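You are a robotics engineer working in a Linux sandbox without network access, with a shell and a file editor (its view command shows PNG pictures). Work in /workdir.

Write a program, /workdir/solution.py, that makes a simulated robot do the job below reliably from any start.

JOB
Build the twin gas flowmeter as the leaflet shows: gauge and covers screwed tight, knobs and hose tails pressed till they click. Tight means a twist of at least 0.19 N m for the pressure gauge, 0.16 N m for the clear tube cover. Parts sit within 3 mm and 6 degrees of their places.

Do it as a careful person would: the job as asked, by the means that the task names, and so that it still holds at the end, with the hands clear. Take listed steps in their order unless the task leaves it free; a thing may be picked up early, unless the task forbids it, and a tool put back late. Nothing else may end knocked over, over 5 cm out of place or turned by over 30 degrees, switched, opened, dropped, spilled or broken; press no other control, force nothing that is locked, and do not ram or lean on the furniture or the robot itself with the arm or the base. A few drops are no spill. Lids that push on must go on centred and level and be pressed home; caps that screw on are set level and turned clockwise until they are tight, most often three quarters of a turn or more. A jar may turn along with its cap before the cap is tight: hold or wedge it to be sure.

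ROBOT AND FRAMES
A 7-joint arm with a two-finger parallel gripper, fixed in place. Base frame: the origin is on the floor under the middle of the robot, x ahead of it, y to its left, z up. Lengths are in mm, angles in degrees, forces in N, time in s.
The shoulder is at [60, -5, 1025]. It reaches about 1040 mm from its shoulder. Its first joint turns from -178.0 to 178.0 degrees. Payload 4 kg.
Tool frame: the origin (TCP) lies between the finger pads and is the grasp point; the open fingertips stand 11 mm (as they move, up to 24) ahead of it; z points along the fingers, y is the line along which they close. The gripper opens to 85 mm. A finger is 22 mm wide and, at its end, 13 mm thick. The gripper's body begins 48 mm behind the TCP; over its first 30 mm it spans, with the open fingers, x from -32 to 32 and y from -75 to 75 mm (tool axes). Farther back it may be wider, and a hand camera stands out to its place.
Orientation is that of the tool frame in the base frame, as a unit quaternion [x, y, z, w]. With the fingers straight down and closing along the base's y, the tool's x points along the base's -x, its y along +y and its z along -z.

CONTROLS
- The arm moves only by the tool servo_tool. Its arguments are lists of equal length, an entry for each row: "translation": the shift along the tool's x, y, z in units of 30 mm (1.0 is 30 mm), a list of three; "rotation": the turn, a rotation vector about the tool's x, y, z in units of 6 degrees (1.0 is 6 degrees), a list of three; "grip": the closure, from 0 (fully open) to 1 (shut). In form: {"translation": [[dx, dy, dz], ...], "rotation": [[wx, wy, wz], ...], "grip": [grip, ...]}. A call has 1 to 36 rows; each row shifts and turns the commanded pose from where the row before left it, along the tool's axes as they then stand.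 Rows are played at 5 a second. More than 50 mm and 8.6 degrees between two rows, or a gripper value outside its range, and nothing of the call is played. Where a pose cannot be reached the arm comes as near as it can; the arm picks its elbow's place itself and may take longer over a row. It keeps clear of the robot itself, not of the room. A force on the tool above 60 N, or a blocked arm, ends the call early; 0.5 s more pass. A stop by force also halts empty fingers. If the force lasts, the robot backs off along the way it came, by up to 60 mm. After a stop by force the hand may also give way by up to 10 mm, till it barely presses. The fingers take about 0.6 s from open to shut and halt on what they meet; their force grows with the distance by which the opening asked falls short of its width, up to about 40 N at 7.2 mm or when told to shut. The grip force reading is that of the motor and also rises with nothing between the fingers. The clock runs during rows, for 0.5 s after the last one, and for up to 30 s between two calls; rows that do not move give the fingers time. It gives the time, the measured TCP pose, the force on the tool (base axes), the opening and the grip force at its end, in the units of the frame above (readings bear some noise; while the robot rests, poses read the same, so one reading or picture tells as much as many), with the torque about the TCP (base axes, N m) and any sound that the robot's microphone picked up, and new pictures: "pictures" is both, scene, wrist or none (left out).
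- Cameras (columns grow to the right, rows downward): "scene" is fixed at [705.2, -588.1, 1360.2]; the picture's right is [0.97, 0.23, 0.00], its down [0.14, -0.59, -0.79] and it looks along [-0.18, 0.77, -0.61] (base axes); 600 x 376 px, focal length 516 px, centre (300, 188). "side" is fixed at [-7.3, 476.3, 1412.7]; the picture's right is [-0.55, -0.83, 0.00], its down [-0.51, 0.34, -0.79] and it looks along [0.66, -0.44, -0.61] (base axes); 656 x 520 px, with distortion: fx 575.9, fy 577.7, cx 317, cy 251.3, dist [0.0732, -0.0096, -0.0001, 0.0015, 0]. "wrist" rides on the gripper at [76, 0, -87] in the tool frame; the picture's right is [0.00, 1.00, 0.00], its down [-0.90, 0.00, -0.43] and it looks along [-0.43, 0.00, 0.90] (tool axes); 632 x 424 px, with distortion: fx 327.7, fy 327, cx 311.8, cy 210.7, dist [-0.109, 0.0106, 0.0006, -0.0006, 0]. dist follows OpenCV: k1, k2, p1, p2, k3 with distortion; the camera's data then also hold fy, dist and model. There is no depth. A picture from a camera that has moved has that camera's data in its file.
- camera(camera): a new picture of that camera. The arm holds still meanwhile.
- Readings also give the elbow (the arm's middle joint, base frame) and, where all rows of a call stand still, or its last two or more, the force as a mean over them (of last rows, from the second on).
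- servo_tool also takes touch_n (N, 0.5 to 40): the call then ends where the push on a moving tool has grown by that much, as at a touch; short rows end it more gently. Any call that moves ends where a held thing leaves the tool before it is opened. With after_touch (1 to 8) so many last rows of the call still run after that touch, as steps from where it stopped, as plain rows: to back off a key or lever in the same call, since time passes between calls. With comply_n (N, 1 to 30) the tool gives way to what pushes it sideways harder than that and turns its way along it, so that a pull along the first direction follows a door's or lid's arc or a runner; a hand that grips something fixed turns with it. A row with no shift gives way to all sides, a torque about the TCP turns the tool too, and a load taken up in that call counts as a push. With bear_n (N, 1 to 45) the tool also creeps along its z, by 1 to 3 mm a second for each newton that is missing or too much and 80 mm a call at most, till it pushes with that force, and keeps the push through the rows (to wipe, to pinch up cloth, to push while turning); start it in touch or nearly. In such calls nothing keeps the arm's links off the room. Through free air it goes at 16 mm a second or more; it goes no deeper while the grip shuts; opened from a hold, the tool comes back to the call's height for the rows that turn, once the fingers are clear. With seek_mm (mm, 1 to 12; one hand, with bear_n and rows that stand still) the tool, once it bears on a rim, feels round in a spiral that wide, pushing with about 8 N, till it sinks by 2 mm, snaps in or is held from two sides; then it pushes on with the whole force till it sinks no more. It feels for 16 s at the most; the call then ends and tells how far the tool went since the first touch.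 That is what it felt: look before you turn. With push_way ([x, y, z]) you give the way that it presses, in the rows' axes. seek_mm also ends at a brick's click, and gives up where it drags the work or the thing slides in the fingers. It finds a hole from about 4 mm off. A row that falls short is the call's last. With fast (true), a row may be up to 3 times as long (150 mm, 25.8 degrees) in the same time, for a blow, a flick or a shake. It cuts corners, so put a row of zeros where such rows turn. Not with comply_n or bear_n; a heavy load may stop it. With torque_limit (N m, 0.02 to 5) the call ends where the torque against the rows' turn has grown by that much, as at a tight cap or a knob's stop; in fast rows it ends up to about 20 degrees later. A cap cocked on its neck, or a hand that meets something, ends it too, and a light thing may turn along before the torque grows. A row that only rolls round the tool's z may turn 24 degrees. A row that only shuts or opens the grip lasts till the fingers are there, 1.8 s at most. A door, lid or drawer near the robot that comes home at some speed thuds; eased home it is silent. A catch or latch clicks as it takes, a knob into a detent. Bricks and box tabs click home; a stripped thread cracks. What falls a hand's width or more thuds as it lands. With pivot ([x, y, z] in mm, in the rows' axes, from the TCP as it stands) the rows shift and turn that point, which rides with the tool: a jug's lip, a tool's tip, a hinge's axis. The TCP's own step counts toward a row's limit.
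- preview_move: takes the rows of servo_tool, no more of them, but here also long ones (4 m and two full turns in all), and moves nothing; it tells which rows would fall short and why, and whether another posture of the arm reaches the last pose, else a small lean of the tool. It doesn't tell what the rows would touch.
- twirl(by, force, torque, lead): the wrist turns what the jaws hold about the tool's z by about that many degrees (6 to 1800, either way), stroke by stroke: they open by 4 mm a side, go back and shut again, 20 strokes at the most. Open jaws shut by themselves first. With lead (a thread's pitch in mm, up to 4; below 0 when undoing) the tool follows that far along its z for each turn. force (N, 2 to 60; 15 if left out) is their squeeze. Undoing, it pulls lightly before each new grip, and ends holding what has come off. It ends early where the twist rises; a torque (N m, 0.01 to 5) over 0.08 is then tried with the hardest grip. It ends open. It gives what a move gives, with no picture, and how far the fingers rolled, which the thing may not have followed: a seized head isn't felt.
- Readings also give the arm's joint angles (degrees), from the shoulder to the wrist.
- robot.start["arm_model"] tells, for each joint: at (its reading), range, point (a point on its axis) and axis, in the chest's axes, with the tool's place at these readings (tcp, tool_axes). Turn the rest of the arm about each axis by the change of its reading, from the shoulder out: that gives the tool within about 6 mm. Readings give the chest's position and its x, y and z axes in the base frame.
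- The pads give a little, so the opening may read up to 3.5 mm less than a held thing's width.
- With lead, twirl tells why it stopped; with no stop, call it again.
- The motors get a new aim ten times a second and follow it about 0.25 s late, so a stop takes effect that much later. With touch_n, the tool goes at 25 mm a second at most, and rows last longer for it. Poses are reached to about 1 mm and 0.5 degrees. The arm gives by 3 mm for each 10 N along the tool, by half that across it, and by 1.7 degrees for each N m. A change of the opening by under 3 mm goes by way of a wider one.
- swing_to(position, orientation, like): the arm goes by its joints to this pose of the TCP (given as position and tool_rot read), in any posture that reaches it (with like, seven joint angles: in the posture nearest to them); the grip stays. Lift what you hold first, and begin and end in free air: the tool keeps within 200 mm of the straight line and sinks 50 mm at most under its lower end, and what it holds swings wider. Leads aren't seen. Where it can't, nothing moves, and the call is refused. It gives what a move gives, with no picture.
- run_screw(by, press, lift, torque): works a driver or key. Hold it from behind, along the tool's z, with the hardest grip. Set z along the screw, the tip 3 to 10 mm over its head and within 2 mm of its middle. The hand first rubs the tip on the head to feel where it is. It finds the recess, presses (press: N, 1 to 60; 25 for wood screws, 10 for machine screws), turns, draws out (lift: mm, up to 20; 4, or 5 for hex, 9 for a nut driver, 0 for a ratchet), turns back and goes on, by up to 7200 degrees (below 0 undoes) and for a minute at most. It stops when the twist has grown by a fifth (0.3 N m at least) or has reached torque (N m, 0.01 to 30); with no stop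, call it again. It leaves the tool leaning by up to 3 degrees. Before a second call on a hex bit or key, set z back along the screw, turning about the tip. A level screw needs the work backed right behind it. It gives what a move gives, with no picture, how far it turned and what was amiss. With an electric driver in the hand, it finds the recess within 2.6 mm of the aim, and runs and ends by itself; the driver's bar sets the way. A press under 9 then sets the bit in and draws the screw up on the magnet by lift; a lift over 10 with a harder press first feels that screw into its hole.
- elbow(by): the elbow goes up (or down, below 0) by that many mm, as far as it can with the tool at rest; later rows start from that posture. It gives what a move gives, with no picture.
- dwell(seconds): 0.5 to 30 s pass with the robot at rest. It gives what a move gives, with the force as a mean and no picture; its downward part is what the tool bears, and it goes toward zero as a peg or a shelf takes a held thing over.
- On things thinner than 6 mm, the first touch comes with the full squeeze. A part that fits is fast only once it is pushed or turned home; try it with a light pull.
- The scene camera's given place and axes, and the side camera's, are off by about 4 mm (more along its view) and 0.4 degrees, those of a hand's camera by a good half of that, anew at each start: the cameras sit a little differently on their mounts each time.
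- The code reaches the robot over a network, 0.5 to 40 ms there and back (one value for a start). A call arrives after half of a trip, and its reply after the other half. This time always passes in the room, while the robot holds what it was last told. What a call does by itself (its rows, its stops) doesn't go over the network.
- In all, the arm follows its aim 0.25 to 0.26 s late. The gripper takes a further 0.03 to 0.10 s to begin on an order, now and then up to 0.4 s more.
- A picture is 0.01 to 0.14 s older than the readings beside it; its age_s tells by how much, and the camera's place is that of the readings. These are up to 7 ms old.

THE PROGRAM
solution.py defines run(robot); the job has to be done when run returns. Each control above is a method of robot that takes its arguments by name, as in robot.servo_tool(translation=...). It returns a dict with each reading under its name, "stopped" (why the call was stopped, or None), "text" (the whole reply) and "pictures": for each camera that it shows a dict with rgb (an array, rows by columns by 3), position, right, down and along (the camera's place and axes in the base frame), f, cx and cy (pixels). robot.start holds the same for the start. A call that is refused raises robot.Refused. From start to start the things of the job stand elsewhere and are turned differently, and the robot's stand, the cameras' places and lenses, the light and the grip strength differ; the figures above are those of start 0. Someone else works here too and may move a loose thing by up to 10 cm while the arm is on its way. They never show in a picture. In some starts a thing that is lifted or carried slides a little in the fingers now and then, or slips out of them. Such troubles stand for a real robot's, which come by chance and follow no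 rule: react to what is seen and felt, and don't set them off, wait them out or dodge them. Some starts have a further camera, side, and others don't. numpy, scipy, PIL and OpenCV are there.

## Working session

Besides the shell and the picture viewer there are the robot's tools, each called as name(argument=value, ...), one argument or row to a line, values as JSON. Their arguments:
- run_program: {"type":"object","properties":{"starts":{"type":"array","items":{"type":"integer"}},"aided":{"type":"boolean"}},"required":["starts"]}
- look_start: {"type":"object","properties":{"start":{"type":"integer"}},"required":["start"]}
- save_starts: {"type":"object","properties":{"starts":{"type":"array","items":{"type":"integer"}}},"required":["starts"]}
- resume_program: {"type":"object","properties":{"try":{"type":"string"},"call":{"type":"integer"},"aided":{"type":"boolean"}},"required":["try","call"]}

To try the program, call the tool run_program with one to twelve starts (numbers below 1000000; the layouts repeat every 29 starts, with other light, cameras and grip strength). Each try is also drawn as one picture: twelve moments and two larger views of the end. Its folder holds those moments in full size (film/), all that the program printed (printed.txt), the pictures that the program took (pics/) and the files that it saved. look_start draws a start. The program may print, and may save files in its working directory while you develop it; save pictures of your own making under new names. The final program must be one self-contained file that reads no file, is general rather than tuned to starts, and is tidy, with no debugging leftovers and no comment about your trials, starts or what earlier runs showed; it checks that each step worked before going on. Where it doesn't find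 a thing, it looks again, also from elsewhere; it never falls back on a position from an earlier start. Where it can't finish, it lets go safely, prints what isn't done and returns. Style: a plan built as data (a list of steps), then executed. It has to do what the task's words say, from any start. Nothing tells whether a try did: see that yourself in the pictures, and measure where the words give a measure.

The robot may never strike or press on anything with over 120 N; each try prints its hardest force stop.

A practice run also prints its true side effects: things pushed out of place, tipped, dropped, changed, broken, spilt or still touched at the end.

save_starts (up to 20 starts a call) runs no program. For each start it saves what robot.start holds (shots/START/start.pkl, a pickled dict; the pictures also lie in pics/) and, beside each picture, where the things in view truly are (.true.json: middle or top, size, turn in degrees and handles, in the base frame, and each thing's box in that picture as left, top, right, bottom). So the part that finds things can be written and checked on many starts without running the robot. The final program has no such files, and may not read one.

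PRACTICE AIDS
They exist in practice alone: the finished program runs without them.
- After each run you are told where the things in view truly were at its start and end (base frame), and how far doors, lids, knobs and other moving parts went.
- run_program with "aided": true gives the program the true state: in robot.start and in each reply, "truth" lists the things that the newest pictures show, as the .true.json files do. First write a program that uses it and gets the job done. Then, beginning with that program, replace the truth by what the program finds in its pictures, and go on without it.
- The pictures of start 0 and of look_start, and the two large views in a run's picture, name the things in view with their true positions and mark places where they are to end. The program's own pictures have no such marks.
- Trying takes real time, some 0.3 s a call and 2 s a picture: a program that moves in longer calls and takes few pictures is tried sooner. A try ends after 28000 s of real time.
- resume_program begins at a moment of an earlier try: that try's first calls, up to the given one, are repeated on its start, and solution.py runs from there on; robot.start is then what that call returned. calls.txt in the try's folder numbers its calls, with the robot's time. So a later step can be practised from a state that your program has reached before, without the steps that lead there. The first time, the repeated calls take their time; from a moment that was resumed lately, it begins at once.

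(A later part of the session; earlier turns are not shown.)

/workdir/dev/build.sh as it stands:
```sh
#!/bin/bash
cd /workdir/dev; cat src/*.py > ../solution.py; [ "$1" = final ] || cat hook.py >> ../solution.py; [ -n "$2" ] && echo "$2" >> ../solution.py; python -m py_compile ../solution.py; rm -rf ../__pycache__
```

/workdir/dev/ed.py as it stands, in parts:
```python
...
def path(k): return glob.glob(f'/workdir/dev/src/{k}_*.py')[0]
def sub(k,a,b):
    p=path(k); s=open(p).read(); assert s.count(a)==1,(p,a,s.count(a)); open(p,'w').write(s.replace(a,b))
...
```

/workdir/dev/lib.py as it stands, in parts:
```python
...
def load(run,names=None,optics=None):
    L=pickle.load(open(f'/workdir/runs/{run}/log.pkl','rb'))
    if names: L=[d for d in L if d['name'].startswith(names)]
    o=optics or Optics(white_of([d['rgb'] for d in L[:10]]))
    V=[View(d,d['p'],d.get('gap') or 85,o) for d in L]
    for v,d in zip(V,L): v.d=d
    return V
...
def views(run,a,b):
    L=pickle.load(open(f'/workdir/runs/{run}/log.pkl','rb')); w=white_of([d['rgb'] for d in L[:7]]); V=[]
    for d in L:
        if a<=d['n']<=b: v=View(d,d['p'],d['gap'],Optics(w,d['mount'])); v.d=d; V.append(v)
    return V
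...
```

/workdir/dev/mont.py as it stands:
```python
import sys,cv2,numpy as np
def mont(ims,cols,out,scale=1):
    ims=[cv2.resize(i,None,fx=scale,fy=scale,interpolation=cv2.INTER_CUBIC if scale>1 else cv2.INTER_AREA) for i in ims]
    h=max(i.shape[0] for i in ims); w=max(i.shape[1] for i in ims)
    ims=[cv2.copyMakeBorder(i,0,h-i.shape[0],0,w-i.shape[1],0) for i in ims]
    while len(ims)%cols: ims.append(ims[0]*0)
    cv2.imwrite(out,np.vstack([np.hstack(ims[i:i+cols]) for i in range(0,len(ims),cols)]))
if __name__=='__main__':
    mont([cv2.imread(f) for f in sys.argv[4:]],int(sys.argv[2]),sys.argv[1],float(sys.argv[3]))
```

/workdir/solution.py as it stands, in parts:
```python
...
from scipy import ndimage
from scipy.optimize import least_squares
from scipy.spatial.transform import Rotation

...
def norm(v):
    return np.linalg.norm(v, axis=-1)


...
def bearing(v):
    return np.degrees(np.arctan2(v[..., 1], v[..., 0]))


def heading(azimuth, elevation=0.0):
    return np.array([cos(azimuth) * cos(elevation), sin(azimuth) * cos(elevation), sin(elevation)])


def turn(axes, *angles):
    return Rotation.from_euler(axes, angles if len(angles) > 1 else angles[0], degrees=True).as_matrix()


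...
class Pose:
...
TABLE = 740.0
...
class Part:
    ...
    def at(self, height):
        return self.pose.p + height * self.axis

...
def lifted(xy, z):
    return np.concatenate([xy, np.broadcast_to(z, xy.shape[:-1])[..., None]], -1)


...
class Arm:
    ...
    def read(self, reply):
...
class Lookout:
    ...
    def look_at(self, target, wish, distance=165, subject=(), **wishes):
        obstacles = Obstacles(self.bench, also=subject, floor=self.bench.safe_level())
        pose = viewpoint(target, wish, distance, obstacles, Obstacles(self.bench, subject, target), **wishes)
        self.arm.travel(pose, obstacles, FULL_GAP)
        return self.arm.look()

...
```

```bash
cd /workdir/dev/src; cat h_eye.py i_job.py
```

```text
# ---------------------------------------------------------------- looking round

SURVEY = [(560, azimuth, 90, 15) for azimuth in range(-6, 80, 14)] + [(700, azimuth, 0, 30) for azimuth in (48, 28, 8)]
WIDER_SURVEY = ([(760, azimuth, 0, 30) for azimuth in range(-20, 90, 18)]
                + [(480, azimuth, -90, 15) for azimuth in range(90, -30, -20)])


def survey_pose(radius, azimuth, side, tilt):
    R = attitude(azimuth + side, tilt)
    return Pose(lifted((SHOULDER + radius * heading(azimuth))[:2], TABLE + 430) - R @ CAMERA_AT, R)


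class Lookout:
    """Keeps the bench up to date with the hand camera."""

    def __init__(self, arm, bench):
        self.arm, self.bench = arm, bench
        self.first_views = []

    def sweep(self, stations):
        """Pictures from high above."""
        arm, views = self.arm, []
        for pose in (survey_pose(*station) for station in stations):
            if views:
                arm.follow(between(arm.pose, pose) + [pose])
                arm.straighten()
            else:
                arm.rise()
                arm.opening = FULL_GAP
                arm.swing(pose)
            views.append(arm.look())
        return views

    def look_at(self, target, wish, distance=165, subject=(), **wishes):
        obstacles = Obstacles(self.bench, also=subject, floor=self.bench.safe_level())
        pose = viewpoint(target, wish, distance, obstacles, Obstacles(self.bench, subject, target), **wishes)
        self.arm.travel(pose, obstacles, FULL_GAP)
        return self.arm.look()

    def two_looks(self, part, target, wish, distance, slant=0.0):
        first = self.look_at(target, wish, distance, [part], slant=slant)
        return [first, self.look_at(target, first.tool.R, distance, [part], slant=slant, unlike=first)]

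    def survey(self):
        """Finds the block, the tray, the leaflet and the parts, and learns the camera's mount on the block."""
        bench, views = self.bench, []
        bench.parts = []
        for stations in (SURVEY, WIDER_SURVEY):
            views += self.sweep(stations)
            self.arm.optics.white = white_of([view.rgb for view in views[:7]])
            bench.block, bench.leaflet = find_block(views), find_leaflet(views)
            if bench.block and bench.leaflet:
                break
        if not bench.block:
            raise Setback("the block is not in sight")
        self.first_views = views[:len(SURVEY)]
        self.calibrate(views)
        views += self.views_of_block()
        self.calibrate(views)
        bench.tray = find_tray(views)
        self.find_missing(views, trusting=True)
        bench.note_table()

    def views_of_block(self):
        middle = self.bench.block.to_world([0, 0, 40])
        radial = bearing(middle - SHOULDER)
        wishes = ((100, 10, 200), (50, 10, 240), (0, 0, 200), (0, 45, 210), (-50, 10, 240), (-100, 10, 200))
        return [self.look_at(middle, attitude(radial + side, tilt), distance) for side, tilt, distance in wishes]

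    def calibrate(self, views):
        bench = self.bench
        bench.block = adjust(views, block_outline, bench.block, (5, 5, 0, 0, 0, 3, 2, 2, 2, 0.3, 0.3, 0.3),
                             windows=(16, 8, 4, 3, 2, 1.5, 1.5))
        if agreement(views, block_outline, bench.block)[0] < 0.5:
            raise Setback("the block does not match its pictures")

    def take_stock(self):
        """Sees whether everything is still where it was, and forgets the parts that are not; gives its views."""
        bench, views = self.bench, self.sweep(SURVEY)
        for view, earlier in zip(views, self.first_views):
            view.compare(earlier)
        bench.tray = find_tray(views) or bench.tray
        bench.parts = [part for part in bench.parts if part.side or still_there(views, part)]
        block = find_block(views)
        block = block and adjust(views, block_outline, block, (5, 5, 0, 0, 0, 3), windows=(4, 2.5, 1.5, 1.5))
        if block and norm(block.to_world(np.eye(3) * 100) - bench.block.to_world(np.eye(3) * 100)).max() > 1.5:
            bench.move_block(block)
            bench.move_block(adjust(self.views_of_block(), block_outline, block, (5, 5, 0, 0, 0, 3),
                                    windows=(8, 4, 3, 2, 1.5, 1.5)))
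        return views

    def check_column(self, side):
        """Sees whether the top part over a seal cup is still there, and forgets those that have come off."""
        bench = self.bench
        if bench.fitted(COVER, side) or any(bench.is_at_seat(part, side) for part in bench.loose()):
            return
        for part in filter(None, (bench.fitted(kind, side) for kind in (STOPPER, FLOAT, TUBE))):
            if self.inspect(part.kind, side):
                return
            bench.parts.remove(part)

    def find_missing(self, views, trusting=False):
        """Accounts for every part, looking closer and from elsewhere as needed; the tall ones come first."""
        bench = self.bench
        for breadth in (1, 3):
            if breadth > 1 and bench.missing():
                views = self.sweep(WIDER_SURVEY)
            for fallen in (False, True):
                for kind in sorted(bench.missing(), key=lambda kind: -kind.height):
                    fits = bench.candidates(views, kind, fallen, breadth)
                    self.search(kind, fits, fallen, trusting and not fallen and kind is not STOPPER)
        if bench.missing():
            raise Setback("not in sight: " + ", ".join(kind.name for kind in bench.missing()))

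    def search(self, kind, fits, fallen, trusting):
        """Goes through the likeliest places of a kind of part until all of that kind are found."""
        bench, studied = self.bench, []
        for guess, score in sorted(fits, key=lambda fit: -fit[1]):
            if kind not in bench.missing() or len(studied) == 4 or score < (LIKELY if fallen else 2 * LIKELY):
                break
            if bench.has_room_for(guess) and all(norm(guess.middle - place) > 8 for place in studied):
                studied.append(guess.middle)
                part = guess if trusting and score > SURE else self.study(guess)
                if part and bench.has_room_for(part):
                    bench.parts.append(part)

    def study(self, guess):
        """Tells from two sides how a part rests near a guessed place; None if it is not there."""
        kind, middle = guess.kind, guess.middle
        views = self.two_looks(guess, middle, attitude(bearing(middle - SHOULDER), 15), 160 + kind.height / 2)
        fits = self.bench.recognise(views, kind, middle[:2], kind.height / 2, 8 + kind.height / 10, True)
        leaning = [settle(views, part, loose=True) for part, _ in fits[:3] if part.slanting]
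        fits += [(part, merit(views, part) - 0.06) for part in leaning if part.bottom > TABLE - 1.5]
        part, score = max(fits, key=lambda fit: fit[1])
        return part if score > convincing(kind) else None

    def sight(self, part, wish):
        """Takes a close look at a loose part just before it is taken, and a second one if it seems to have shifted."""
        views = []
        for _ in range(2):
            views.append(self.look_at(part.at(part.kind.mark), wish, subject=[part], unlike=views[0] if views else None))
            found = settle(views, Part(part.kind, best_match(views, outline_of(part), [part.pose], 4)[0]))
            if merit(views, found) < 0.8 * convincing(part.kind):
                self.bench.parts.remove(part)
                raise Setback(f"the {part.kind.name} is no longer where it was")
            if norm(found.middle - part.middle) < 1.5:
                break
        part.pose = found.pose

    def inspect(self, kind, side):
        """Looks at a seat from two sides; gives the part that is on it, as it stands, or None."""
        home = Part(kind, Pose(self.bench.seat(kind, side), np.eye(3)))
        reach = 0 if kind is FLOAT else kind.travel
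        views = self.two_looks(Part(kind, home.pose.raised(reach)), home.at(kind.mark), self.arm.pose.R, 165, 35)
        if kind is FLOAT:
            return home if holds_float(views, home.pose.p) else None
        outline, rises = part_outline(kind), np.arange(-2, reach + 2, 0.5)[:, None] * UP
        guess = home.pose.shifted(rises[agreement(views, outline, home.pose, rises).argmax()])
        part = Part(kind, adjust(views, outline, guess, (1, 1, 3, 1, 1, 0), home.middle))
        present = agreement(views, outline, part.pose)[0] > 0.28 and colour_of(views, part) > 0.04
        return part if present else None


# ---------------------------------------------------------------- the work

PITCH = 1.5
ATTEMPTS = 7            # at any one step
ANY_SLANT = (0, 90, -90, 180)
TURNINGS = (((0,), FINGER_MARGIN), ((90, -90), FINGER_MARGIN), (ANY_SLANT, SNUG_MARGIN))    # slants to reach; room
FEELING = [radius * heading(azimuth) for radius, step in ((0, 360), (1.2, 60), (2.4, 45), (0, 360))
           for azimuth in range(0, 360, step)]


class Job:
    """The handling of the parts."""

    def __init__(self, robot):
        self.arm, self.bench = Arm(robot), Bench()
        self.lookout = Lookout(self.arm, self.bench)

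    def has_done(self, step):
        return bool(self.bench.fitted(step.kind, step.side) if step.kind else self.bench.firm)

    def survey(self, *_):
        self.lookout.survey()

    # -- taking and putting down

    def take(self, part, plan):
        """Looks at a part, plans with `plan` how to move it, and closes the fingers on it; None if there is no way."""
        arm, kind, transfer = self.arm, part.kind, plan()
        if transfer:
            self.lookout.sight(part, transfer.pick.R)
            transfer = plan()
        if not transfer:
            return None
        arm.travel(transfer.pick.raised(35), Obstacles(self.bench), transfer.opening)
        self.bench.parts.remove(part)
        arm.glide(np.zeros(3), transfer.pick.p, (15, 6, 2, 0), 5)
        if arm.pose.p[2] > transfer.pick.p[2] + 2.5:
            raise Setback(f"the fingers met something beside the {kind.name}")
        arm.set_fingers(0)
        if not -4.5 < arm.gap - transfer.width < 3:
            arm.set_fingers(transfer.opening)
            raise Setback(f"the fingers did not close on the {kind.name}")
        arm.held, arm.width = part.gripped(arm.pose), transfer.width
        return transfer

    def carry(self, goal):
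        self.arm.lift(8 + SLIDE + self.arm.held.kind.sunk, 6)
        self.arm.travel(goal, Obstacles(self.bench))

    def let_go(self, play=RELEASE_PLAY):
        """Opens the fingers and takes them off the part; gives the part as it was left."""
        arm = self.arm
        part, arm.held = arm.held.carried(arm.pose), None
        arm.set_fingers(arm.width + play)
        arm.lift(30, 8)
        return part

    def put_down(self, place):
        self.carry(place.raised(12 + SLIDE))
        self.arm.glide(np.zeros(3), place.p, (5, -6), 2)
        return self.let_go(WIDE_PLAY)

    def nudge(self, part, start, end, shift):
        """Slides a part along with the shut fingers; gives it as it is then expected to be."""
        arm = self.arm
        arm.travel(start.raised(35), Obstacles(self.bench), 1.0)
        self.bench.parts.remove(part)
        if arm.glide(np.zeros(3), start.p, (15, 6, 2, 0), 4):
            arm.move(end, 3, touch_n=2.5)
        arm.move(arm.pose.shifted(-4 * unit(shift)), 4)
        arm.lift(30, 8)
        return Part(part.kind, part.pose.shifted(shift))

    def find_again(self, part):
        found = self.lookout.study(part)
        if not found:
            raise Setback(f"the {part.kind.name} did not stay where it was put")
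        self.bench.parts.append(found)
        return found

    def set_out(self, part, slants, margin):
        """Moves a part into the open so that it rests at one of `slants`; None if there is no way."""
        transfer = self.take(part, lambda: plan_turning(self.bench, part, slants, margin))
        return transfer and self.find_again(self.put_down(transfer.place))

    def turn_over(self, part, make_room=True):
        """Brings a part a step nearer to standing upright in the open; gives it as it then rests."""
        bench = self.bench
        for turning in TURNINGS:
            if moved := self.set_out(part, *turning):
                return moved
        others = [other for other in bench.loose() if other is not part and norm(other.middle - part.middle) < 130]
        others = sorted(others, key=lambda other: norm((other.middle - part.middle)[:2]) - other.kind.height / 2)[:3]
        if make_room and others and plan_turning(bench, part, *TURNINGS[-1], without=others):
            self.turn_over(others[0], make_room=False)
            return part
        if push := plan_nudge(bench, part):
            return self.find_again(self.nudge(part, *push))
        if moved := self.set_out(part, ANY_SLANT, BRUSHING_MARGIN):
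            return moved
        raise Setback(f"the {part.kind.name} cannot be reached")

    def bring(self, kind, side):
        """Takes a loose part of a kind, standing it up first if need be, and holds it over or on its seat."""
        bench = self.bench
        part = max(bench.loose(kind), key=lambda p: p.upright * 500 + norm(p.pose.p - bench.seat(kind, -side))
                   - norm(p.pose.p - bench.seat(kind, side)))
        for _ in range(9):
            transfer = self.take(part, lambda: plan_fitting(bench, part, side)) if part.upright else None
            if transfer:
                if not bench.is_at_seat(part, side):
                    self.carry(self.presenting(bench.seat(kind, side) + approach_height(kind) * UP, transfer.place))
                return transfer
            part = self.turn_over(part)
        raise Setback(f"the {kind.name} cannot be brought to the block")

    def presenting(self, foot, like):
        """The pose, turned like another, that has the held part upright with its foot at `foot`."""
        held = self.arm.held
        return holding(foot, azimuth_of(like.R), lean_of(held.axis), held.pose.p)

    # -- fitting

    def lower(self, mouth, rim, touch):
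        """Brings the held part's foot down to just over the height `rim`; False if it meets something."""
        arm = self.arm
        heights = np.r_[np.arange(arm.foot[2] - rim - 25, 14, -25), 9, 6, 3.5, 1.5]
        return arm.glide(arm.held.pose.p, lifted(mouth[:2], rim), heights[heights < arm.foot[2] - rim], touch)

    def press(self, level, force):
        """Pushes the held part's foot down towards a height, with about this force at the most."""
        return self.arm.lift(level - self.arm.foot[2], 1.25, touch_n=force)

    def enter(self, mouth, depth, forces):
        """Pushes the held part into its seat by up to `depth`, feeling round if it lands on the rim."""
        arm, kind, rim = self.arm, self.arm.held.kind, mouth[2]
        arm.clicked = False
        for offset in FEELING:
            if self.lower(mouth + offset, rim, forces[0]):
                self.press(mouth[2] - depth, forces[0])
            for force in forces[1:]:
                self.press(mouth[2] - depth, force)
            if kind.clicks and not arm.clicked and arm.foot[2] < rim - 4.5:
                self.press(mouth[2] - depth, 1.5 * forces[-1])
            if arm.clicked if kind.clicks else arm.foot[2] < rim - 3:
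                return
            rim = max(rim, arm.foot[2])
            if not arm.lift(min(depth, 13), 2, touch_n=5):
                self.press(mouth[2] - depth, forces[-1])
                return
        raise Setback(f"the {kind.name} does not go in")

    def confirm(self, kind, side, run_down=False):
        """Lets go, looks whether the part sits in its place, and notes it as fitted.

        A part that has been `run_down` its whole thread is known to be at the right height.
        """
        self.let_go()
        seat, part = self.bench.seat(kind, side), self.lookout.inspect(kind, side)
        if not (part and norm((part.pose.p - seat)[:2]) <= 3 and slant_of(part.axis) <= 6
                and (run_down or part.pose.p[2] <= seat[2] + 2.5)):
            raise Setback(f"the {kind.name} does not sit in its place")
        self.bench.parts.append(Part(kind, Pose(seat, np.eye(3)), side))

    def push_in(self, kind, side):
        """Presses a part into or onto its seat."""
        self.bring(kind, side)
        self.enter(self.bench.mouth(kind, side), kind.travel + 10, (4, 12))
        self.confirm(kind, side)

    def drop_in(self, kind, side):
        """Sets a float into the mouth of its tube and lets it slide down."""
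        self.bring(kind, side)
        self.enter(self.bench.mouth(kind, side), kind.pad_floor - 1.5, (2.5,))
        self.confirm(kind, side)

    def screw_on(self, kind, side):
        """Sets a part on its thread and turns it clockwise, stroke by stroke, until it is tight."""
        arm, mouth = self.arm, self.bench.mouth(kind, side)
        transfer = self.bring(kind, side)
        self.start_thread(mouth, transfer)
        (low, high), rim, turned = transfer.sweep, min(arm.foot[2], mouth[2]), 0.0
        start, left = self.presenting(lifted(mouth[:2], rim), transfer.place), kind.travel + rim - mouth[2]
        for _ in range(3 + int(360 * (kind.travel / PITCH + 3) / max(high - low, 10))):
            span = transfer.leeway(arm.pose)[0]
            tight = not self.stroke(mouth, span) and self.tighten(mouth, transfer)
            unused = transfer.leeway(arm.pose)[0]
            turned += span - unused
            if tight:
                return self.confirm(kind, side, PITCH * turned / 360 > kind.travel - 2)
            arm.set_fingers(kind.width + RELEASE_PLAY + 2)
            level = start.raised(-min(PITCH * turned / 360, left))
            back = [level.turned(a, mouth) for a in np.linspace(low + unused, high, 2 + int((high - low) / 7.5))]
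            arm.follow(back)
            arm.move(back[-1])
            arm.set_fingers(0)
        raise Setback(f"the {kind.name} does not get tight")

    def start_thread(self, mouth, transfer):
        """Sets the held part on its thread and turns it a little, feeling round until it holds against a light pull."""
        arm, kind, aim = self.arm, self.arm.held.kind, mouth
        for offset in FEELING[1:]:
            if self.lower(aim, mouth[2], 3) and self.press(mouth[2] - kind.travel - 3, 3):
                raise Setback(f"the {kind.name} meets no thread")
            push = arm.force * [1, 1, 0]
            way = 1.5 * unit(push) * (norm(push) > 2.5)
            if arm.foot[2] < mouth[2] + SLIDE + 2:
                back = min(transfer.leeway(arm.pose)[1], 30)
                arm.follow([arm.pose.turned(a, mouth) for a in np.linspace(0, back, 6)])
                self.stroke(mouth, min(transfer.leeway(arm.pose)[0], 40))
            aim = arm.foot + way if way.any() else mouth + offset
            if not arm.move(arm.pose.shifted(way + 6 * UP), 2, touch_n=4) and arm.foot[2] < mouth[2] + SLIDE + 2:
                return
        raise Setback(f"the {kind.name} does not catch its thread")

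    def stroke(self, centre, span):
        """Turns the held part clockwise by `span`, bearing on it lightly; False if the torque rises before that."""
        arm = self.arm
        arm.lift(-1.5, 2)
        swept = np.linspace(0, span, 2 + int(abs(span) / 7))[1:]
        return arm.follow([arm.pose.turned(-a, centre).raised(-PITCH * a / 360) for a in swept], torque_limit=0.12)

    def tighten(self, centre, transfer):
        """Creeps on clockwise while it can; tells whether the torque has stayed well above what counts as tight."""
        arm, twist, firm = self.arm, self.arm.held.kind.twist, 0
        for _ in range(20):
            if transfer.leeway(arm.pose)[0] < 0:
                break
            arm.move(arm.pose.turned(-1.5, centre), rest=2)
            if norm(arm.force[:2]) > 8:
                break
            torque = arm.torque[2] + np.cross(arm.pose.p - centre, arm.force)[2] / 1000
            firm = firm + 1 if torque > twist + 0.08 else 0
            if firm >= 3 or torque > 2.6 * twist:
                return True
        return False

    # -- after a setback

    def empty_hand(self):
        """Puts down what the hand holds, or leaves it where it is fast, and lifts the hand clear."""
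        arm = self.arm
        if arm.held and not arm.lift(15, 3, touch_n=5):
            self.let_go()
        if arm.held:
            tilts = sorted((wrapped(lean_of(arm.held.axis) - slant) for slant in ANY_SLANT),
                           key=lambda tilt: abs(tilt - lean_of(arm.pose.R[2])))
            obstacles = Obstacles(self.bench)
            spots = self.bench.free_spots(arm.held.carried(arm.pose), obstacles)
            place = plan_set_down(arm.held, arm.width, tilts[0], spots, obstacles)[1]
            if not place:
                raise Setback(f"there is no room to put the {arm.held.kind.name} down")
            self.put_down(place)
        arm.rise()

    def recover(self, plan):
        """Gets back to knowing where everything is; a part that has ended up on its seat is taken on from there."""
        bench = self.bench
        self.empty_hand()
        if not bench.firm:
            return
        views = self.lookout.take_stock()
        step = next(step for step in plan if not self.has_done(step))
        part = step.kind in bench.missing() and self.lookout.inspect(step.kind, step.side)
        if part:
            bench.parts.append(Part(part.kind, Pose(part.pose.p, np.eye(3)), step.side if part.kind is FLOAT else 0))
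        for side in (-1, 1):
            self.lookout.check_column(side)
        self.lookout.find_missing(views)


@dataclass(frozen=True)
class Step:
    words: str
    action: callable
    kind: Kind = None
    side: int = 1


PLAN = [Step("find the block and the parts", Job.survey),
        Step("screw the pressure gauge tight", Job.screw_on, GAUGE)] + [
    Step(words.format(which), action, kind, side)
    for words, action, kind in (("press the {} valve knob till it clicks", Job.push_in, KNOB),
                                ("press the {} hose tail till it clicks", Job.push_in, TAIL),
                                ("seat the {} seal cup", Job.push_in, CUP),
                                ("stand the {} scale tube in its cup", Job.push_in, TUBE),
                                ("drop the {} float into its tube", Job.drop_in, FLOAT),
                                ("put the stopper on the {} tube", Job.push_in, STOPPER),
                                ("screw the {} tube cover tight", Job.screw_on, COVER))
    for which, side in (("left", -1), ("right", 1))]


def run(robot):
    job, setbacks, upset = Job(robot), Counter(), False
    while (due := [step for step in PLAN if not job.has_done(step)]) and setbacks[due[0]] < ATTEMPTS:
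        step = due[0]
        try:
            if upset:
                job.recover(PLAN)
            else:
                step.action(job, step.kind, step.side)
            upset = False
        except (Setback, robot.Refused) as setback:
            print(f"{step.words}: {setback}")
            setbacks[step] += 1
            upset = True
    for _ in range(2):
        with suppress(Setback, robot.Refused):
            job.empty_hand()
            break
    print("Not done: " + "; ".join(step.words for step in due) if due else "The flowmeter is built.")
```

```bash
cd /workdir/dev; cat /tmp/t34.py; cat hook.py; cat drop2.py; cat lg; cat lib.py; cat ed.py
```

```text
from t13 import *
def at(run,n):
    b=bench_load(run); V=views(run,0,9999); new=[v for v in V if v.d['name'].endswith('take_stock') and v.d['n']>n][:10]
    b.parts=[Part(K[nm],Pose(p,R),sd) for nm,p,R,sd in new[-1].d['parts']]
    for v,e in zip(new,V[:10]): v.compare(e)
    wide=[v for v in V if v.d['name'].endswith('find_missing') and v.d['n']>n][:13]
    return b,V,new,wide
def test(run,n,k,c):
    b,V,new,wide=at(run,n); c=np.array(c,float)
    for W,fallen in product((new,wide),(False,True)):
        t0=time.time(); C=[x for x in sorted(b.candidates(W,k,fallen,1 if W is new else 3),key=lambda x:-x[1]) if b.has_room_for(x[0])][:3]
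        print(run,len(W),fallen,[(p.middle.round().tolist(),round(slant_of(p.axis)),round(float(m),2)) for p,m in C],'%.0fs'%(time.time()-t0),flush=True)
        if C and norm(C[0][0].middle-c)<8 and C[0][1]>.2: part=C[0][0]; break
    else: return
    near=sorted([v for v in V if v.d['n']>n and v.shows(c) and v.scale_at(c)<.75 and any(norm(np.subtract(t['centre'],c))<3 for t in v.d['truth'])],key=lambda v:v.scale_at(c))
    near=[near[0]]+[v for v in near if unit(v.camera().p-c)@unit(near[0].camera().p-c)<.9][:1]
    fits,free=study(b,near,k,part.middle[:2]); print('  study',[(p.middle.round().tolist(),round(slant_of(p.axis)),round(float(m),2)) for p,m in fits[:3]+free])
    part=max(fits+[(p,m-.06) for p,m in free],key=lambda x:x[1])[0]; print('  room',b.has_room_for(part)); b.parts.append(part); print('  ',simulate(b,part))
if __name__=='__main__':
    test(*[('023_start119',495,CUP,[697,241,790]),('023_start142',255,TAIL,[740,86,800])][int(sys.argv[1])])
# ---- dev hook
import pickle as _pk, time as _tm, traceback as _tb
np.set_printoptions(suppress=True,linewidth=220,precision=2)
_LOG=[]; _S=dict(truth=[],tag='',depth=0,f=open('log.txt','w'),t=0,n=0)
_NAMES={'rubber seal cup':CUP,'scale tube':TUBE,'red float':FLOAT,'white tube stopper':STOPPER,'pressure gauge':GAUGE,'clear tube cover':COVER,'green valve knob':KNOB,'brass hose tail':TAIL}
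def _say(*a): print('%6.0f #%d'%(_S['t'],_S['n']),' '*_S['depth'],*a,file=_S['f'],flush=True)
def _ser(p): return (p.kind.name,p.pose.p,p.pose.R,p.side)
def _true(kind,mid):
    C=[t for t in _S['truth'] if _NAMES.get(t['name']) is kind]
    if not C: return ''
    t=min(C,key=lambda t:norm(mid-t['centre'])); return 'err%s t%s'%((mid-t['centre']).round(1),t['tilt'])
def _fmt(x):
    if isinstance(x,Part): return '<%s %s s%.0f %s>'%(x.kind.name.split()[-1],x.middle.round(),slant_of(x.axis),_true(x.kind,x.middle))
    if isinstance(x,Kind): return x.name.split()[-1]
    if isinstance(x,Pose): return 'P%s az%.0f t%.0f'%(x.p.round(),azimuth_of(x.R),lean_of(x.R[2]))
    if isinstance(x,Transfer): return 'T(%s > %s w%.0f+%.0f %s)'%(_fmt(x.pick),_fmt(x.place),x.width,x.opening-x.width,np.array(x.sweep) if any(x.sweep) else '')
    if isinstance(x,(tuple,list)): return '.' if x and isinstance(x[0],(View,Step,tuple)) else '['+' '.join(_fmt(y) for y in x[:6])+']'
    if isinstance(x,(np.ndarray,float)): return str(np.round(x,2)) if np.size(x)<8 else '..'
    if isinstance(x,(int,str,bool,np.bool_)) or x is None: return str(x)
    return '.'
def _wrap(owner,name,after=None):
    f=owner[name] if isinstance(owner,dict) else getattr(owner,name)
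    def g(*a,**k):
        old=_S['tag']; _S['tag']=old+'/'+name; _S['depth']+=1; t=_tm.process_time()
        if name in('study','sight'): _S['m']=[]
        try:
            r=f(*a,**k); _say(name,' '.join(s for s in map(_fmt,a) if s!='.'),'=>',_fmt(r),after(*a) if after else '','(%.0fs)'%(_tm.process_time()-t)); return r
        except Setback as e:
            if not hasattr(e,'told'): e.told=1; _say(_S['tag'],'SETBACK',e)
            raise
        finally: _S['tag']=old; _S['depth']-=1
    if isinstance(owner,dict): owner[name]=g
    else: setattr(owner,name,g)
    return g
_merit=merit
def merit(v,p): m=_merit(v,p); _S.setdefault('m',[]).append(m); return m
class _Spy:
    def __init__(s,r): s.r=r; s.start=r.start; s.Refused=r.Refused
    def __getattr__(s,n):
        def f(**k):
            j=_S['job']; a=j.arm
            try: o=getattr(s.r,n)(**k)
            except s.Refused as e: _say('  . REFUSED',n,str(e)[:90]); raise
            _S['n']+=1; _S['t']=o.get('t',_S['t'])
            if n=='camera':
                T=o.get('truth') or []; _S['truth']=T['things'] if isinstance(T,dict) else T
                d=dict(o['pictures']['wrist']); d.update(p=a.pose.p,R=a.pose.R,gap=a.gap,truth=_S['truth'],name=_S['tag'],mount=a.optics.mount.copy(),n=_S['n'],
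                    held=a.held and _ser(a.held),parts=[_ser(p) for p in j.bench.parts],block=j.bench.block and (j.bench.block.p,j.bench.block.R)); _LOG.append(d)
            elif n!='servo_tool' or o['stopped'] or o.get('heard') or any(w in _S['tag'] for w in('enter','tighten','put_down','nudge')) or _S['tag'].endswith(('screw_on','stroke','take')):
                P=Pose(np.array(o['position']),Rotation.from_quat(o['tool_rot']).as_matrix())
                _say('  .',n[:5],'foot' if a.held else 'tcp',(P.to_world(a.held.pose.p) if a.held else P.p).round(1),'az%.0f'%azimuth_of(P.R),'F',o['contact_force'],'Tz',o['ft_torque'][2],o['ft_torque'][:2] if o['stopped'] else '','gap',o['finger_gap'],'q',np.array(o['joint angles'])[[2,4,5,6]].astype(int),o.get('heard') or '',(o['stopped'] or '')[:70])
            return o
        return f
_init=Job.__init__
def _i(s,r): _S['job']=s; _init(s,r)
Job.__init__=_i
def _cal(j,*a):
    T=[t for d in _LOG for t in d['truth'] if t['name']=='gas block']; b=j.bench.block
    return 'mount %s'%j.arm.optics.mount+(' err %s'%(b.p+4.5*b.R[:,1]-T[0]['centre'])[:2] if T else '')
_mm=lambda *a:'m%.2f'%max(_S['m'])
_after=dict(calibrate=_cal,take_stock=lambda j,*a:'missing %s'%[k.name for k in j.bench.missing()],enter=lambda j,m,*a:'foot-mouth %s'%(j.arm.foot-m),study=_mm,sight=_mm)
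_new={}
for _c in (Job,Lookout):
  for _n in [n for n,f in vars(_c).items() if callable(f) and n[0]!='_' and n not in('presenting','look_at','two_looks','has_done','press','lower','let_go','sweep')]: _f=getattr(_c,_n); _new[_f]=_wrap(_c,_n,_after.get(_n))
for _n in ('plan_turning',): _wrap(globals(),_n)
PLAN=[Step(s.words,_new[s.action],s.kind,s.side) for s in PLAN]
_run=run
def run(robot):
    try: _run(_Spy(robot))
    except Exception: print(_tb.format_exc()[-900:]); _say(_tb.format_exc())
    finally: _pk.dump(_LOG,open('log.pkl','wb'))
_sv=PLAN[0].action
def _sv2(j,*a):
    try: _sv(j,*a)
    finally:
        b=j.bench; t=lambda P:P and (P.p,P.R)
        _pk.dump(dict(block=t(b.block),tray=t(b.tray),leaflet=b.leaflet and (t(b.leaflet[0]),b.leaflet[1]),parts=[_ser(p) for p in b.parts],firm=b.firm),open('bench.pkl','wb'))
PLAN[0]=Step(PLAN[0].words,_sv2)
# ---- practice only: lets go of a few parts on the way
_carry=Job.carry; _D={}
def _c(s,goal):
    a=s.arm
    if not _D:
        _D['rng']=r=np.random.default_rng(int(abs(np.sum(a.robot.start['position']))*10)+int(a.robot.start['pictures']['wrist']['rgb'].sum())%1000)
        _D['todo']=[KINDS[i] for i in r.choice(8,_N,replace=False)]; _say('DROPS',[k.name for k in _D['todo']])
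    k,r=a.held.kind,_D['rng']
    if k in _D['todo'] and _S['tag'].endswith('bring') and (k.count==1 or r.random()<.5 or any(p.kind is k and p.side for p in s.bench.parts)):
        _D['todo'].remove(k); a.lift(8+SLIDE+k.sunk,6)
        first,last=route(a.pose,goal,Obstacles(s.bench),hand_points(round(a.gap)),a.held.surface())
        path=straight(a.pose,first,25)+between(first,last); n=r.integers(1,len(path)+1)
        a.follow(path[:n]); _say('DROP',k.name,a.foot.round()); a.set_fingers(a.width+8); a.set_fingers(0)
    return _carry(s,goal)
Job.carry=_c
#!/bin/bash
# lg RUN [grep pattern]
sed 's/stopped in row/STOP/; s/: the force.*//; s/: the torque.*/ TQ/; s/  */ /g; s/\. servo //; s/\[ /[/g; s/ \]/]/g; s/ => None//; s/ (0s)//; s/\[\. \. \. \. \. \.\]//; s/ax\[-\?0\. -\?0\. 1\.\] //g' /workdir/runs/$1/log.txt | grep -E "${2:-.}" | cut -c1-${3:-170}
import glob,pickle,sys,time
sys.path.insert(0,'/workdir/dev')
for f in sorted(glob.glob('/workdir/dev/src/*.py')): exec(compile(open(f).read(),f,'exec'))
from mont import mont
np.set_printoptions(suppress=True,linewidth=200,precision=2)
NAMES={'rubber seal cup':CUP,'scale tube':TUBE,'red float':FLOAT,'white tube stopper':STOPPER,'pressure gauge':GAUGE,'clear tube cover':COVER,'green valve knob':KNOB,'brass hose tail':TAIL}
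def load(run,names=None,optics=None):
    L=pickle.load(open(f'/workdir/runs/{run}/log.pkl','rb'))
    if names: L=[d for d in L if d['name'].startswith(names)]
    o=optics or Optics(white_of([d['rgb'] for d in L[:10]]))
    V=[View(d,d['p'],d.get('gap') or 85,o) for d in L]
    for v,d in zip(V,L): v.d=d
    return V
def draw(v,items,k=2,mask=True,crop=None):
    im=v.rgb[...,::-1].copy()
    if mask: im[cv2.morphologyEx(v.open_sight,cv2.MORPH_GRADIENT,np.ones((2,2),np.uint8))>0]=(255,0,255)
    im=cv2.resize(im,None,fx=k,fy=k,interpolation=cv2.INTER_CUBIC)
    for outline,pose in items:
        for u in traced(v,outline,pose)[1]: cv2.circle(im,tuple(((u+.5)*k-.5).round().astype(int).tolist()),1,(0,255,0),-1)
    if crop is not None:
        c,h=crop; u=(v.project(c)*k).clip(0,[632*k,424*k]).round().astype(int); h=int(h*k); im=cv2.copyMakeBorder(im,h,h,h,h,0)[u[1]:u[1]+2*h,u[0]:u[0]+2*h]
    return im
def true_block(T):
    b=[t for t in T if t['name']=='gas block'][0]; R=turn('z',b['yaw']); return Pose(np.array([*b['centre'][:2],TABLE])-4.5*R[:,1],R)
def track(run,name=None):
    """changes of the true places over a run"""
    L=pickle.load(open(f'/workdir/runs/{run}/log.pkl','rb')); last={}; out=[]
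    for d in L:
        for t in d['truth']:
            if t['name'] in NAMES and (name is None or name in t['name']):
                key=(t['name'],tuple(t['centre']),t['tilt'])
                if not any(k[0]==key[0] and norm(np.subtract(k[1],key[1]))<2.5 and abs(k[2]-key[2])<5 for k in last):
                    last[key]=1; out.append((d['n'],d['name'].split('/')[-2:],t['name'],t['centre'],t['tilt'],t['yaw'],d['p'].round()))
    return out
def views(run,a,b):
    L=pickle.load(open(f'/workdir/runs/{run}/log.pkl','rb')); w=white_of([d['rgb'] for d in L[:7]]); V=[]
    for d in L:
        if a<=d['n']<=b: v=View(d,d['p'],d['gap'],Optics(w,d['mount'])); v.d=d; V.append(v)
    return V
def crop(v,c,half,size=200):
    u=v.project(np.array(c,float)); h=half/v.scale_at(np.array(c,float)); k=size/(2*h)
    M=np.array([[k,0,size/2-k*u[0]],[0,k,size/2-k*u[1]]]); return cv2.warpAffine(v.rgb[...,::-1].copy(),M,(size,size),flags=cv2.INTER_CUBIC)
def sheet(ims,cols,path='/workdir/v/a.png'):
    ims=list(ims); ims+=[0*ims[0]]*(-len(ims)%cols); cv2.imwrite(path,np.vstack([np.hstack(ims[i:i+cols]) for i in range(0,len(ims),cols)]))
def label(im,s): cv2.putText(im,s,(3,12),0,.42,(0,0,0),3); cv2.putText(im,s,(3,12),0,.42,(0,255,255),1); return im
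import glob
def path(k): return glob.glob(f'/workdir/dev/src/{k}_*.py')[0]
def sub(k,a,b):
    p=path(k); s=open(p).read(); assert s.count(a)==1,(p,a,s.count(a)); open(p,'w').write(s.replace(a,b))
def cut(k,a,b,new=''):
    """replace from the start of a up to the start of b"""
    p=path(k); s=open(p).read(); assert s.count(a)==1,(p,a,s.count(a)); i=s.index(a); j=s.index(b,i+1) if b else len(s); old=s[i:j]; open(p,'w').write(s[:i]+new+s[j:]); return old
```

```bash
cd /workdir/dev; cat /tmp/t13.py; cat > /tmp/t35.py <<'E'
import sys; sys.path.insert(0,'/workdir/dev')
from lib import *
L=pickle.load(open('/workdir/runs/023_start119/log.pkl','rb'))
last=None
for d in L:
    if d['n']>470:
        T=[(t['centre'],t['tilt']) for t in d['truth'] if t['name']=='rubber seal cup']
        if T!=last: print(d['n'],d['name'].split('/')[-2:],T); last=T
E
python /tmp/t35.py | head -40; ./lg 023_start119 'DROP|SETBACK|study|find_missing|take_stock' 200 | head -60
```

```text
from t7 import *
K={k.name:k for k in KINDS}
def f(x): return 'az%.0f t%.0f'%(wrapped(azimuth_of(x.R)-bearing(x.p-SHOULDER)),lean_of(x.R[2]))
def simulate(b,p):
    o=[]
    for n in range(9):
        if p.upright and (plan_fitting(b,p,1) or plan_fitting(b,p,-1)): return ' '.join(o+['OK'])
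        for i,(sl,snug) in enumerate(TURNINGS):
            tr=plan_turning(b,p,sl,snug)
            if tr: break
        else:
            others=sorted([q for q in b.loose() if q is not p and norm(q.middle-p.middle)<130],key=lambda q:norm((q.middle-p.middle)[:2])-q.kind.height/2)[:3]
            if others and plan_turning(b,p,*TURNINGS[-1],without=others): b.parts.remove(others[0]); o.append('room'); continue
            push=plan_nudge(b,p)
            if push: o.append('[nudge %s %.0f]'%(f(push[0]),norm(push[2]))); p.pose=p.pose.shifted(push[2]); continue
            tr=plan_turning(b,p,ANY_SLANT,BRUSHING_MARGIN); i=3
            if not tr: return ' '.join(o+['FAIL ways=%d'%len(list(ways_out(b,p)))])
        q=p.gripped(tr.pick).carried(tr.place); p.pose=resting(p.kind,q.axis,q.middle[:2],TABLE,p.kind.height/2)
        o.append('[%d %s>%s w%.0f+%.0f s%.0f%s]'%(i,f(tr.pick),f(tr.place),tr.width,tr.opening-tr.width,slant_of(q.axis),' drop%.1f'%(q.bottom-TABLE) if q.bottom>TABLE+.3 else ''))
    return ' '.join(o+['LOOP'])
if __name__=='__main__':
  for s,n,c,p,R in pickle.load(open('/tmp/fallen.pkl','rb'))[int(sys.argv[1])::2]:
    b=bench_load('014_start%d'%s); part=Part(K[n],Pose(p,R)); t0=time.time()
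    if s==3 or part.upright: continue
    b.parts=[q for q in b.parts if q.kind is not part.kind and norm((q.middle-part.middle)[:2])>q.kind.radius+part.kind.radius]+[part]
    print(s,n[-5:],'%.0f'%slant_of(part.axis),'room %.0f'%Obstacles(b,[part]).clearance(part.surface(),False),simulate(b,part),'%.0fs'%(time.time()-t0),flush=True)
477 ['confirm', 'inspect'] [([519.0, 301.0, 769.0], 0), ([707.0, 217.0, 789.0], 0)]
504 ['recover', 'take_stock'] [([710.0, 224.0, 808.0], 0), ([707.0, 217.0, 789.0], 0)]
573 ['search', 'study'] [([710.0, 226.0, 808.0], 0), ([707.0, 217.0, 789.0], 0)]
739 ['search', 'study'] [([711.0, 228.0, 808.0], 12), ([707.0, 217.0, 789.0], 1)]
743 ['search', 'study'] [([697.0, 241.0, 790.0], 92), ([707.0, 216.0, 789.0], 0)]
812 ['find_again', 'study'] [([316.0, 505.0, 751.0], 90), ([707.0, 216.0, 789.0], 0)]
839 ['find_again', 'study'] [([316.0, 528.0, 750.0], 180), ([707.0, 216.0, 789.0], 0)]
866 ['find_again', 'study'] [([312.0, 525.0, 751.0], 90), ([707.0, 216.0, 789.0], 0)]
897 ['find_again', 'study'] [([316.0, 528.0, 750.0], 0), ([707.0, 216.0, 789.0], 0)]
930 ['confirm', 'inspect'] [([801.0, 135.0, 789.0], 0), ([707.0, 216.0, 789.0], 0)]
965 ['confirm', 'inspect'] [([801.0, 135.0, 789.0], 0), ([707.0, 217.0, 789.0], 0)]
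1069 ['confirm', 'inspect'] [([800.0, 136.0, 789.0], 0), ([707.0, 217.0, 789.0], 0)]
1172 ['confirm', 'inspect'] [([800.0, 136.0, 789.0], 0), ([707.0, 217.0, 788.0], 0)]
1211 ['confirm', 'inspect'] [([800.0, 136.0, 788.0], 0), ([707.0, 217.0, 788.0], 0)]
1414 ['confirm', 'inspect'] [([801.0, 136.0, 788.0], 0), ([707.0, 217.0, 788.0], 0)]
 102 #60 study <tube [596. 439. 784.] s0 err[-0.5 -0.4 0.] t0> => <tube [597. 439. 784.] s0 err[-0.1 0.2 0.] t0> m0.53 (2s)
 138 #74 study <tube [551. 484. 784.] s0 err[0. -0.3 0.] t0> => <tube [551. 484. 784.] s0 err[0.4 0.3 0.] t0> m0.52 (2s)
 157 #83 study <tail [722. 374. 760.] s0 err[-0.2 0.5 0.5] t0> => <tail [722. 374. 760.] s0 err[-0.4 0.7 0.5] t0> m0.55 (1s)
 170 #91 study <stopper [585. 175. 750.] s0 err[0.2 0.5 -0.1] t0> => <stopper [586. 176. 750.] s0 err[0.6 0.7 -0.1] t0> m0.58 (1s)
 178 #97 study <stopper [429. 260. 750.] s0 err[-0.1 -0.4 -0.1] t0> => <stopper [429. 260. 750.] s0 err[0.2 -0.1 -0.1] t0> m0.59 (1s)
 178 #97 find_missing (14s)
 198 #107 DROPS ['hose tail', 'scale tube', 'seal cup']
 544 #281 DROP hose tail [719. 326. 797.]
 547 #283 /push_in/bring SETBACK the hose tail slipped out of the fingers
 584 #310 take_stock => . missing ['hose tail'] (2s)
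 628 #329 study <tail [776. 270. 748.] s91 err[-0. 0.5 0.6] t90> => <tail [777. 271. 748.] s91 err[0.6 0.7 0.8] t90> m0.45 (1s)
 628 #329 find_missing (5s)
 712 #385 study <tail [604. 239. 748.] s90 err[1. -0.6 0.6] t90> => <tail [603. 240. 748.] s89 err[0.5 0.4 0.6] t90> m0.45
 769 #417 study <tail [364. 551. 761.] s0 err[-0.2 -0.6 1.3] t0> => <tail [364. 552. 760.] s0 err[-0.5 -0.2 0.5] t0> m0.52 (1s)
 895 #493 DROP seal cup [711. 223. 836.]
 898 #495 /push_in/bring SETBACK the seal cup slipped out of the fingers
 935 #522 take_stock => . missing ['seal cup'] (2s)
 1018 #568 study <cup [980. -482. 751.] s90 err[272.5 -699.2 -37.6] t0> m0.00 (1s)
 1062 #582 study <cup [737. 270. 751.] s91 err[29.5 53.3 -37.5] t0> m0.06 (1s)
 1062 #582 /recover/find_missing SETBACK not in sight: seal cup
 1103 #609 take_stock => . missing ['seal cup'] (2s)
 1210 #658 study <cup [985. -488. 751.] s90 err[277.8 -705.3 -37.6] t0> m0.00 (1s)
 1210 #658 /recover/find_missing SETBACK not in sight: seal cup
 1252 #685 take_stock => . missing ['seal cup'] (2s)
 1353 #734 study <cup [986. -489. 751.] s91 err[279.1 -705.8 -37.6] t0> m0.00 (1s)
 1375 #743 study <cup [740. 278. 750.] s180 err[42.5 37. -40.5] t92> m0.00 (1s)
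 1375 #743 /recover/find_missing SETBACK not in sight: seal cup
 1423 #770 take_stock => . missing ['seal cup'] (2s)
 1471 #788 study <cup [696. 241. 789.] s90 err[-0.7 0.4 -0.7] t92> => <cup [697. 242. 789.] s91 err[0.2 0.5 -0.6] t92> m0.74 (1s)
 1471 #788 find_missing (9s)
 1522 #815 study <cup [316. 505. 750.] s90 err[-0.1 0.3 -0.7] t90> => <cup [316. 506. 751.] s88 err[-0.3 0.9 0.1] t90> m0.84 (1s)
 1572 #842 study <cup [316. 528. 750.] s0 err[0.3 -0.1 -0.5] t180> => <cup [316. 529. 750.] s180 err[-0.4 0.8 -0.5] t180> m0.77 (1s)
 1627 #869 study <cup [316. 528. 751.] s90 err[4.4 2.6 0.4] t90> => <cup [312. 526. 751.] s91 err[-0.2 0.7 0.2] t90> m0.80 (1s)
 1685 #900 study <cup [316. 528. 750.] s1 err[-0.2 -0.1 0.2] t0> => <cup [316. 529. 750.] s0 err[-0.4 0.7 -0.5] t0> m0.86 (1s)
 1844 #982 DROP scale tube [598. 439. 819.]
 1847 #984 /push_in/bring SETBACK the scale tube slipped out of the fingers
 1891 #1011 take_stock => . missing ['scale tube'] (2s)
 1956 #1039 study <tube [596. 439. 784.] s0 err[0.1 -0.1 0.] t0> => <tube [597. 439. 784.] s0 err[0.7 0.4 0.] t0> m0.51 (2s)
 1956 #1039 find_missing (4s)
```

```bash
cd /workdir/dev; ./build.sh final; awk 'length>120{print FILENAME": "FNR": "length": "$0}' src/*.py; python -m pyflakes ../solution.py 2>&1 | head; python - <<'E'
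import ast,re,collections
s=open('/workdir/solution.py').read(); t=ast.parse(s)
names=collections.Counter(re.findall(r'[A-Za-z_]\w*',s))
print([n for n in ({x.name for x in ast.walk(t) if isinstance(x,(ast.FunctionDef,ast.ClassDef))}|{x.id for x in ast.walk(t) if isinstance(x,ast.Name) and isinstance(x.ctx,ast.Store)}|{a.name.split('.')[0] for x in ast.walk(t) if isinstance(x,(ast.Import,ast.ImportFrom)) for a in x.names}|{x.attr for x in ast.walk(t) if isinstance(x,ast.Attribute) and isinstance(x.ctx,ast.Store)}|{a.arg for x in ast.walk(t) if isinstance(x,ast.arguments) for a in x.args}) if names[n]<2])
import pickle,glob
for f in sorted(glob.glob('/workdir/shots/*/start.pkl'))[:40]:
    d=pickle.load(open(f,'rb')); print(f.split('/')[-2],d.get('chest position'),end='; ')
E
```

```text
src/e_bench.py: 24: 121:     guesses = [Pose(lifted((a + b) / 2, TABLE) - y * heading(bearing(a - b) + 90 + off), turn("z", bearing(a - b) + off))
src/h_eye.py: 141: 121:             views.append(self.look_at(part.at(part.kind.mark), wish, subject=[part], unlike=views[0] if views else None))
python3.13: No module named pyflakes
['numpy', '_eye', 'least_squares']
0 [-0.1, -0.0, 1024.9]; 1 [-0.1, 0.1, 1024.6]; 10 [-0.1, -0.1, 1024.7]; 11 [0.1, 0.2, 1024.8]; 12 [-0.2, -0.0, 1024.8]; 13 [-0.1, -0.0, 1024.8]; 14 [-0.1, 0.2, 1024.7]; 15 [-0.2, -0.0, 1024.6]; 16 [-0.1, 0.1, 1024.8]; 17 [-0.0, -0.1, 1024.8]; 18 [0.4, -0.1, 1024.7]; 19 [0.1, -0.2, 1024.9]; 2 [0.0, -0.0, 1024.8]; 20 [0.1, 0.0, 1024.7]; 21 [0.1, -0.0, 1024.7]; 22 [-0.0, 0.0, 1024.7]; 23 [-0.1, -0.1, 1024.7]; 24 [-0.0, 0.1, 1024.8]; 25 [-0.0, -0.0, 1025.0]; 26 [-0.0, -0.2, 1024.7]; 27 [0.0, 0.1, 1024.8]; 28 [0.2, 0.1, 1024.9]; 3 [0.1, -0.2, 1024.8]; 4 [0.1, 0.1, 1024.8]; 5 [-0.2, -0.0, 1024.7]; 6 [-0.0, 0.1, 1024.8]; 7 [0.0, 0.1, 1024.8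]; 8 [-0.0, -0.0, 1024.7]; 9 [-0.0, 0.2, 1024.8]; 
```

```bash
cd /workdir/dev; cp -r src src_v3; python - <<'E'
from ed import *
sub('a','from scipy.optimize import least_squares\n','')
sub('e','''    guesses = [Pose(lifted((a + b) / 2, TABLE) - y * heading(bearing(a - b) + 90 + off), turn("z", bearing(a - b) + off))
               for a, b in combinations(ports, 2) if abs(norm(a - b) - 2 * x) < 10
               for off in (-2, 0, 2, 178, 180, 182)]
''','''    lines = [((a + b) / 2, bearing(a - b) + off) for a, b in combinations(ports, 2) if abs(norm(a - b) - 2 * x) < 10
             for off in (-2, 0, 2, 178, 180, 182)]
    guesses = [Pose(lifted(middle, TABLE) - y * heading(angle + 90), turn("z", angle)) for middle, angle in lines]
''')
sub('h','''        views = []
        for _ in range(2):
            views.append(self.look_at(part.at(part.kind.mark), wish, subject=[part], unlike=views[0] if views else None))
''','''        views, target = [], part.at(part.kind.mark)
        for _ in range(2):
            views.append(self.look_at(target, wish, subject=[part], unlike=views[0] if views else None))
''')
E
./build.sh dev; awk 'length>120{print FILENAME": "FNR": "length": "$0}' src/*.py; tail -5 ../solution.py
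```

```text
    try: _sv(j,*a)
    finally:
        b=j.bench; t=lambda P:P and (P.p,P.R)
        _pk.dump(dict(block=t(b.block),tray=t(b.tray),leaflet=b.leaflet and (t(b.leaflet[0]),b.leaflet[1]),parts=[_ser(p) for p in b.parts],firm=b.firm),open('bench.pkl','wb'))
PLAN[0]=Step(PLAN[0].words,_sv2)
```

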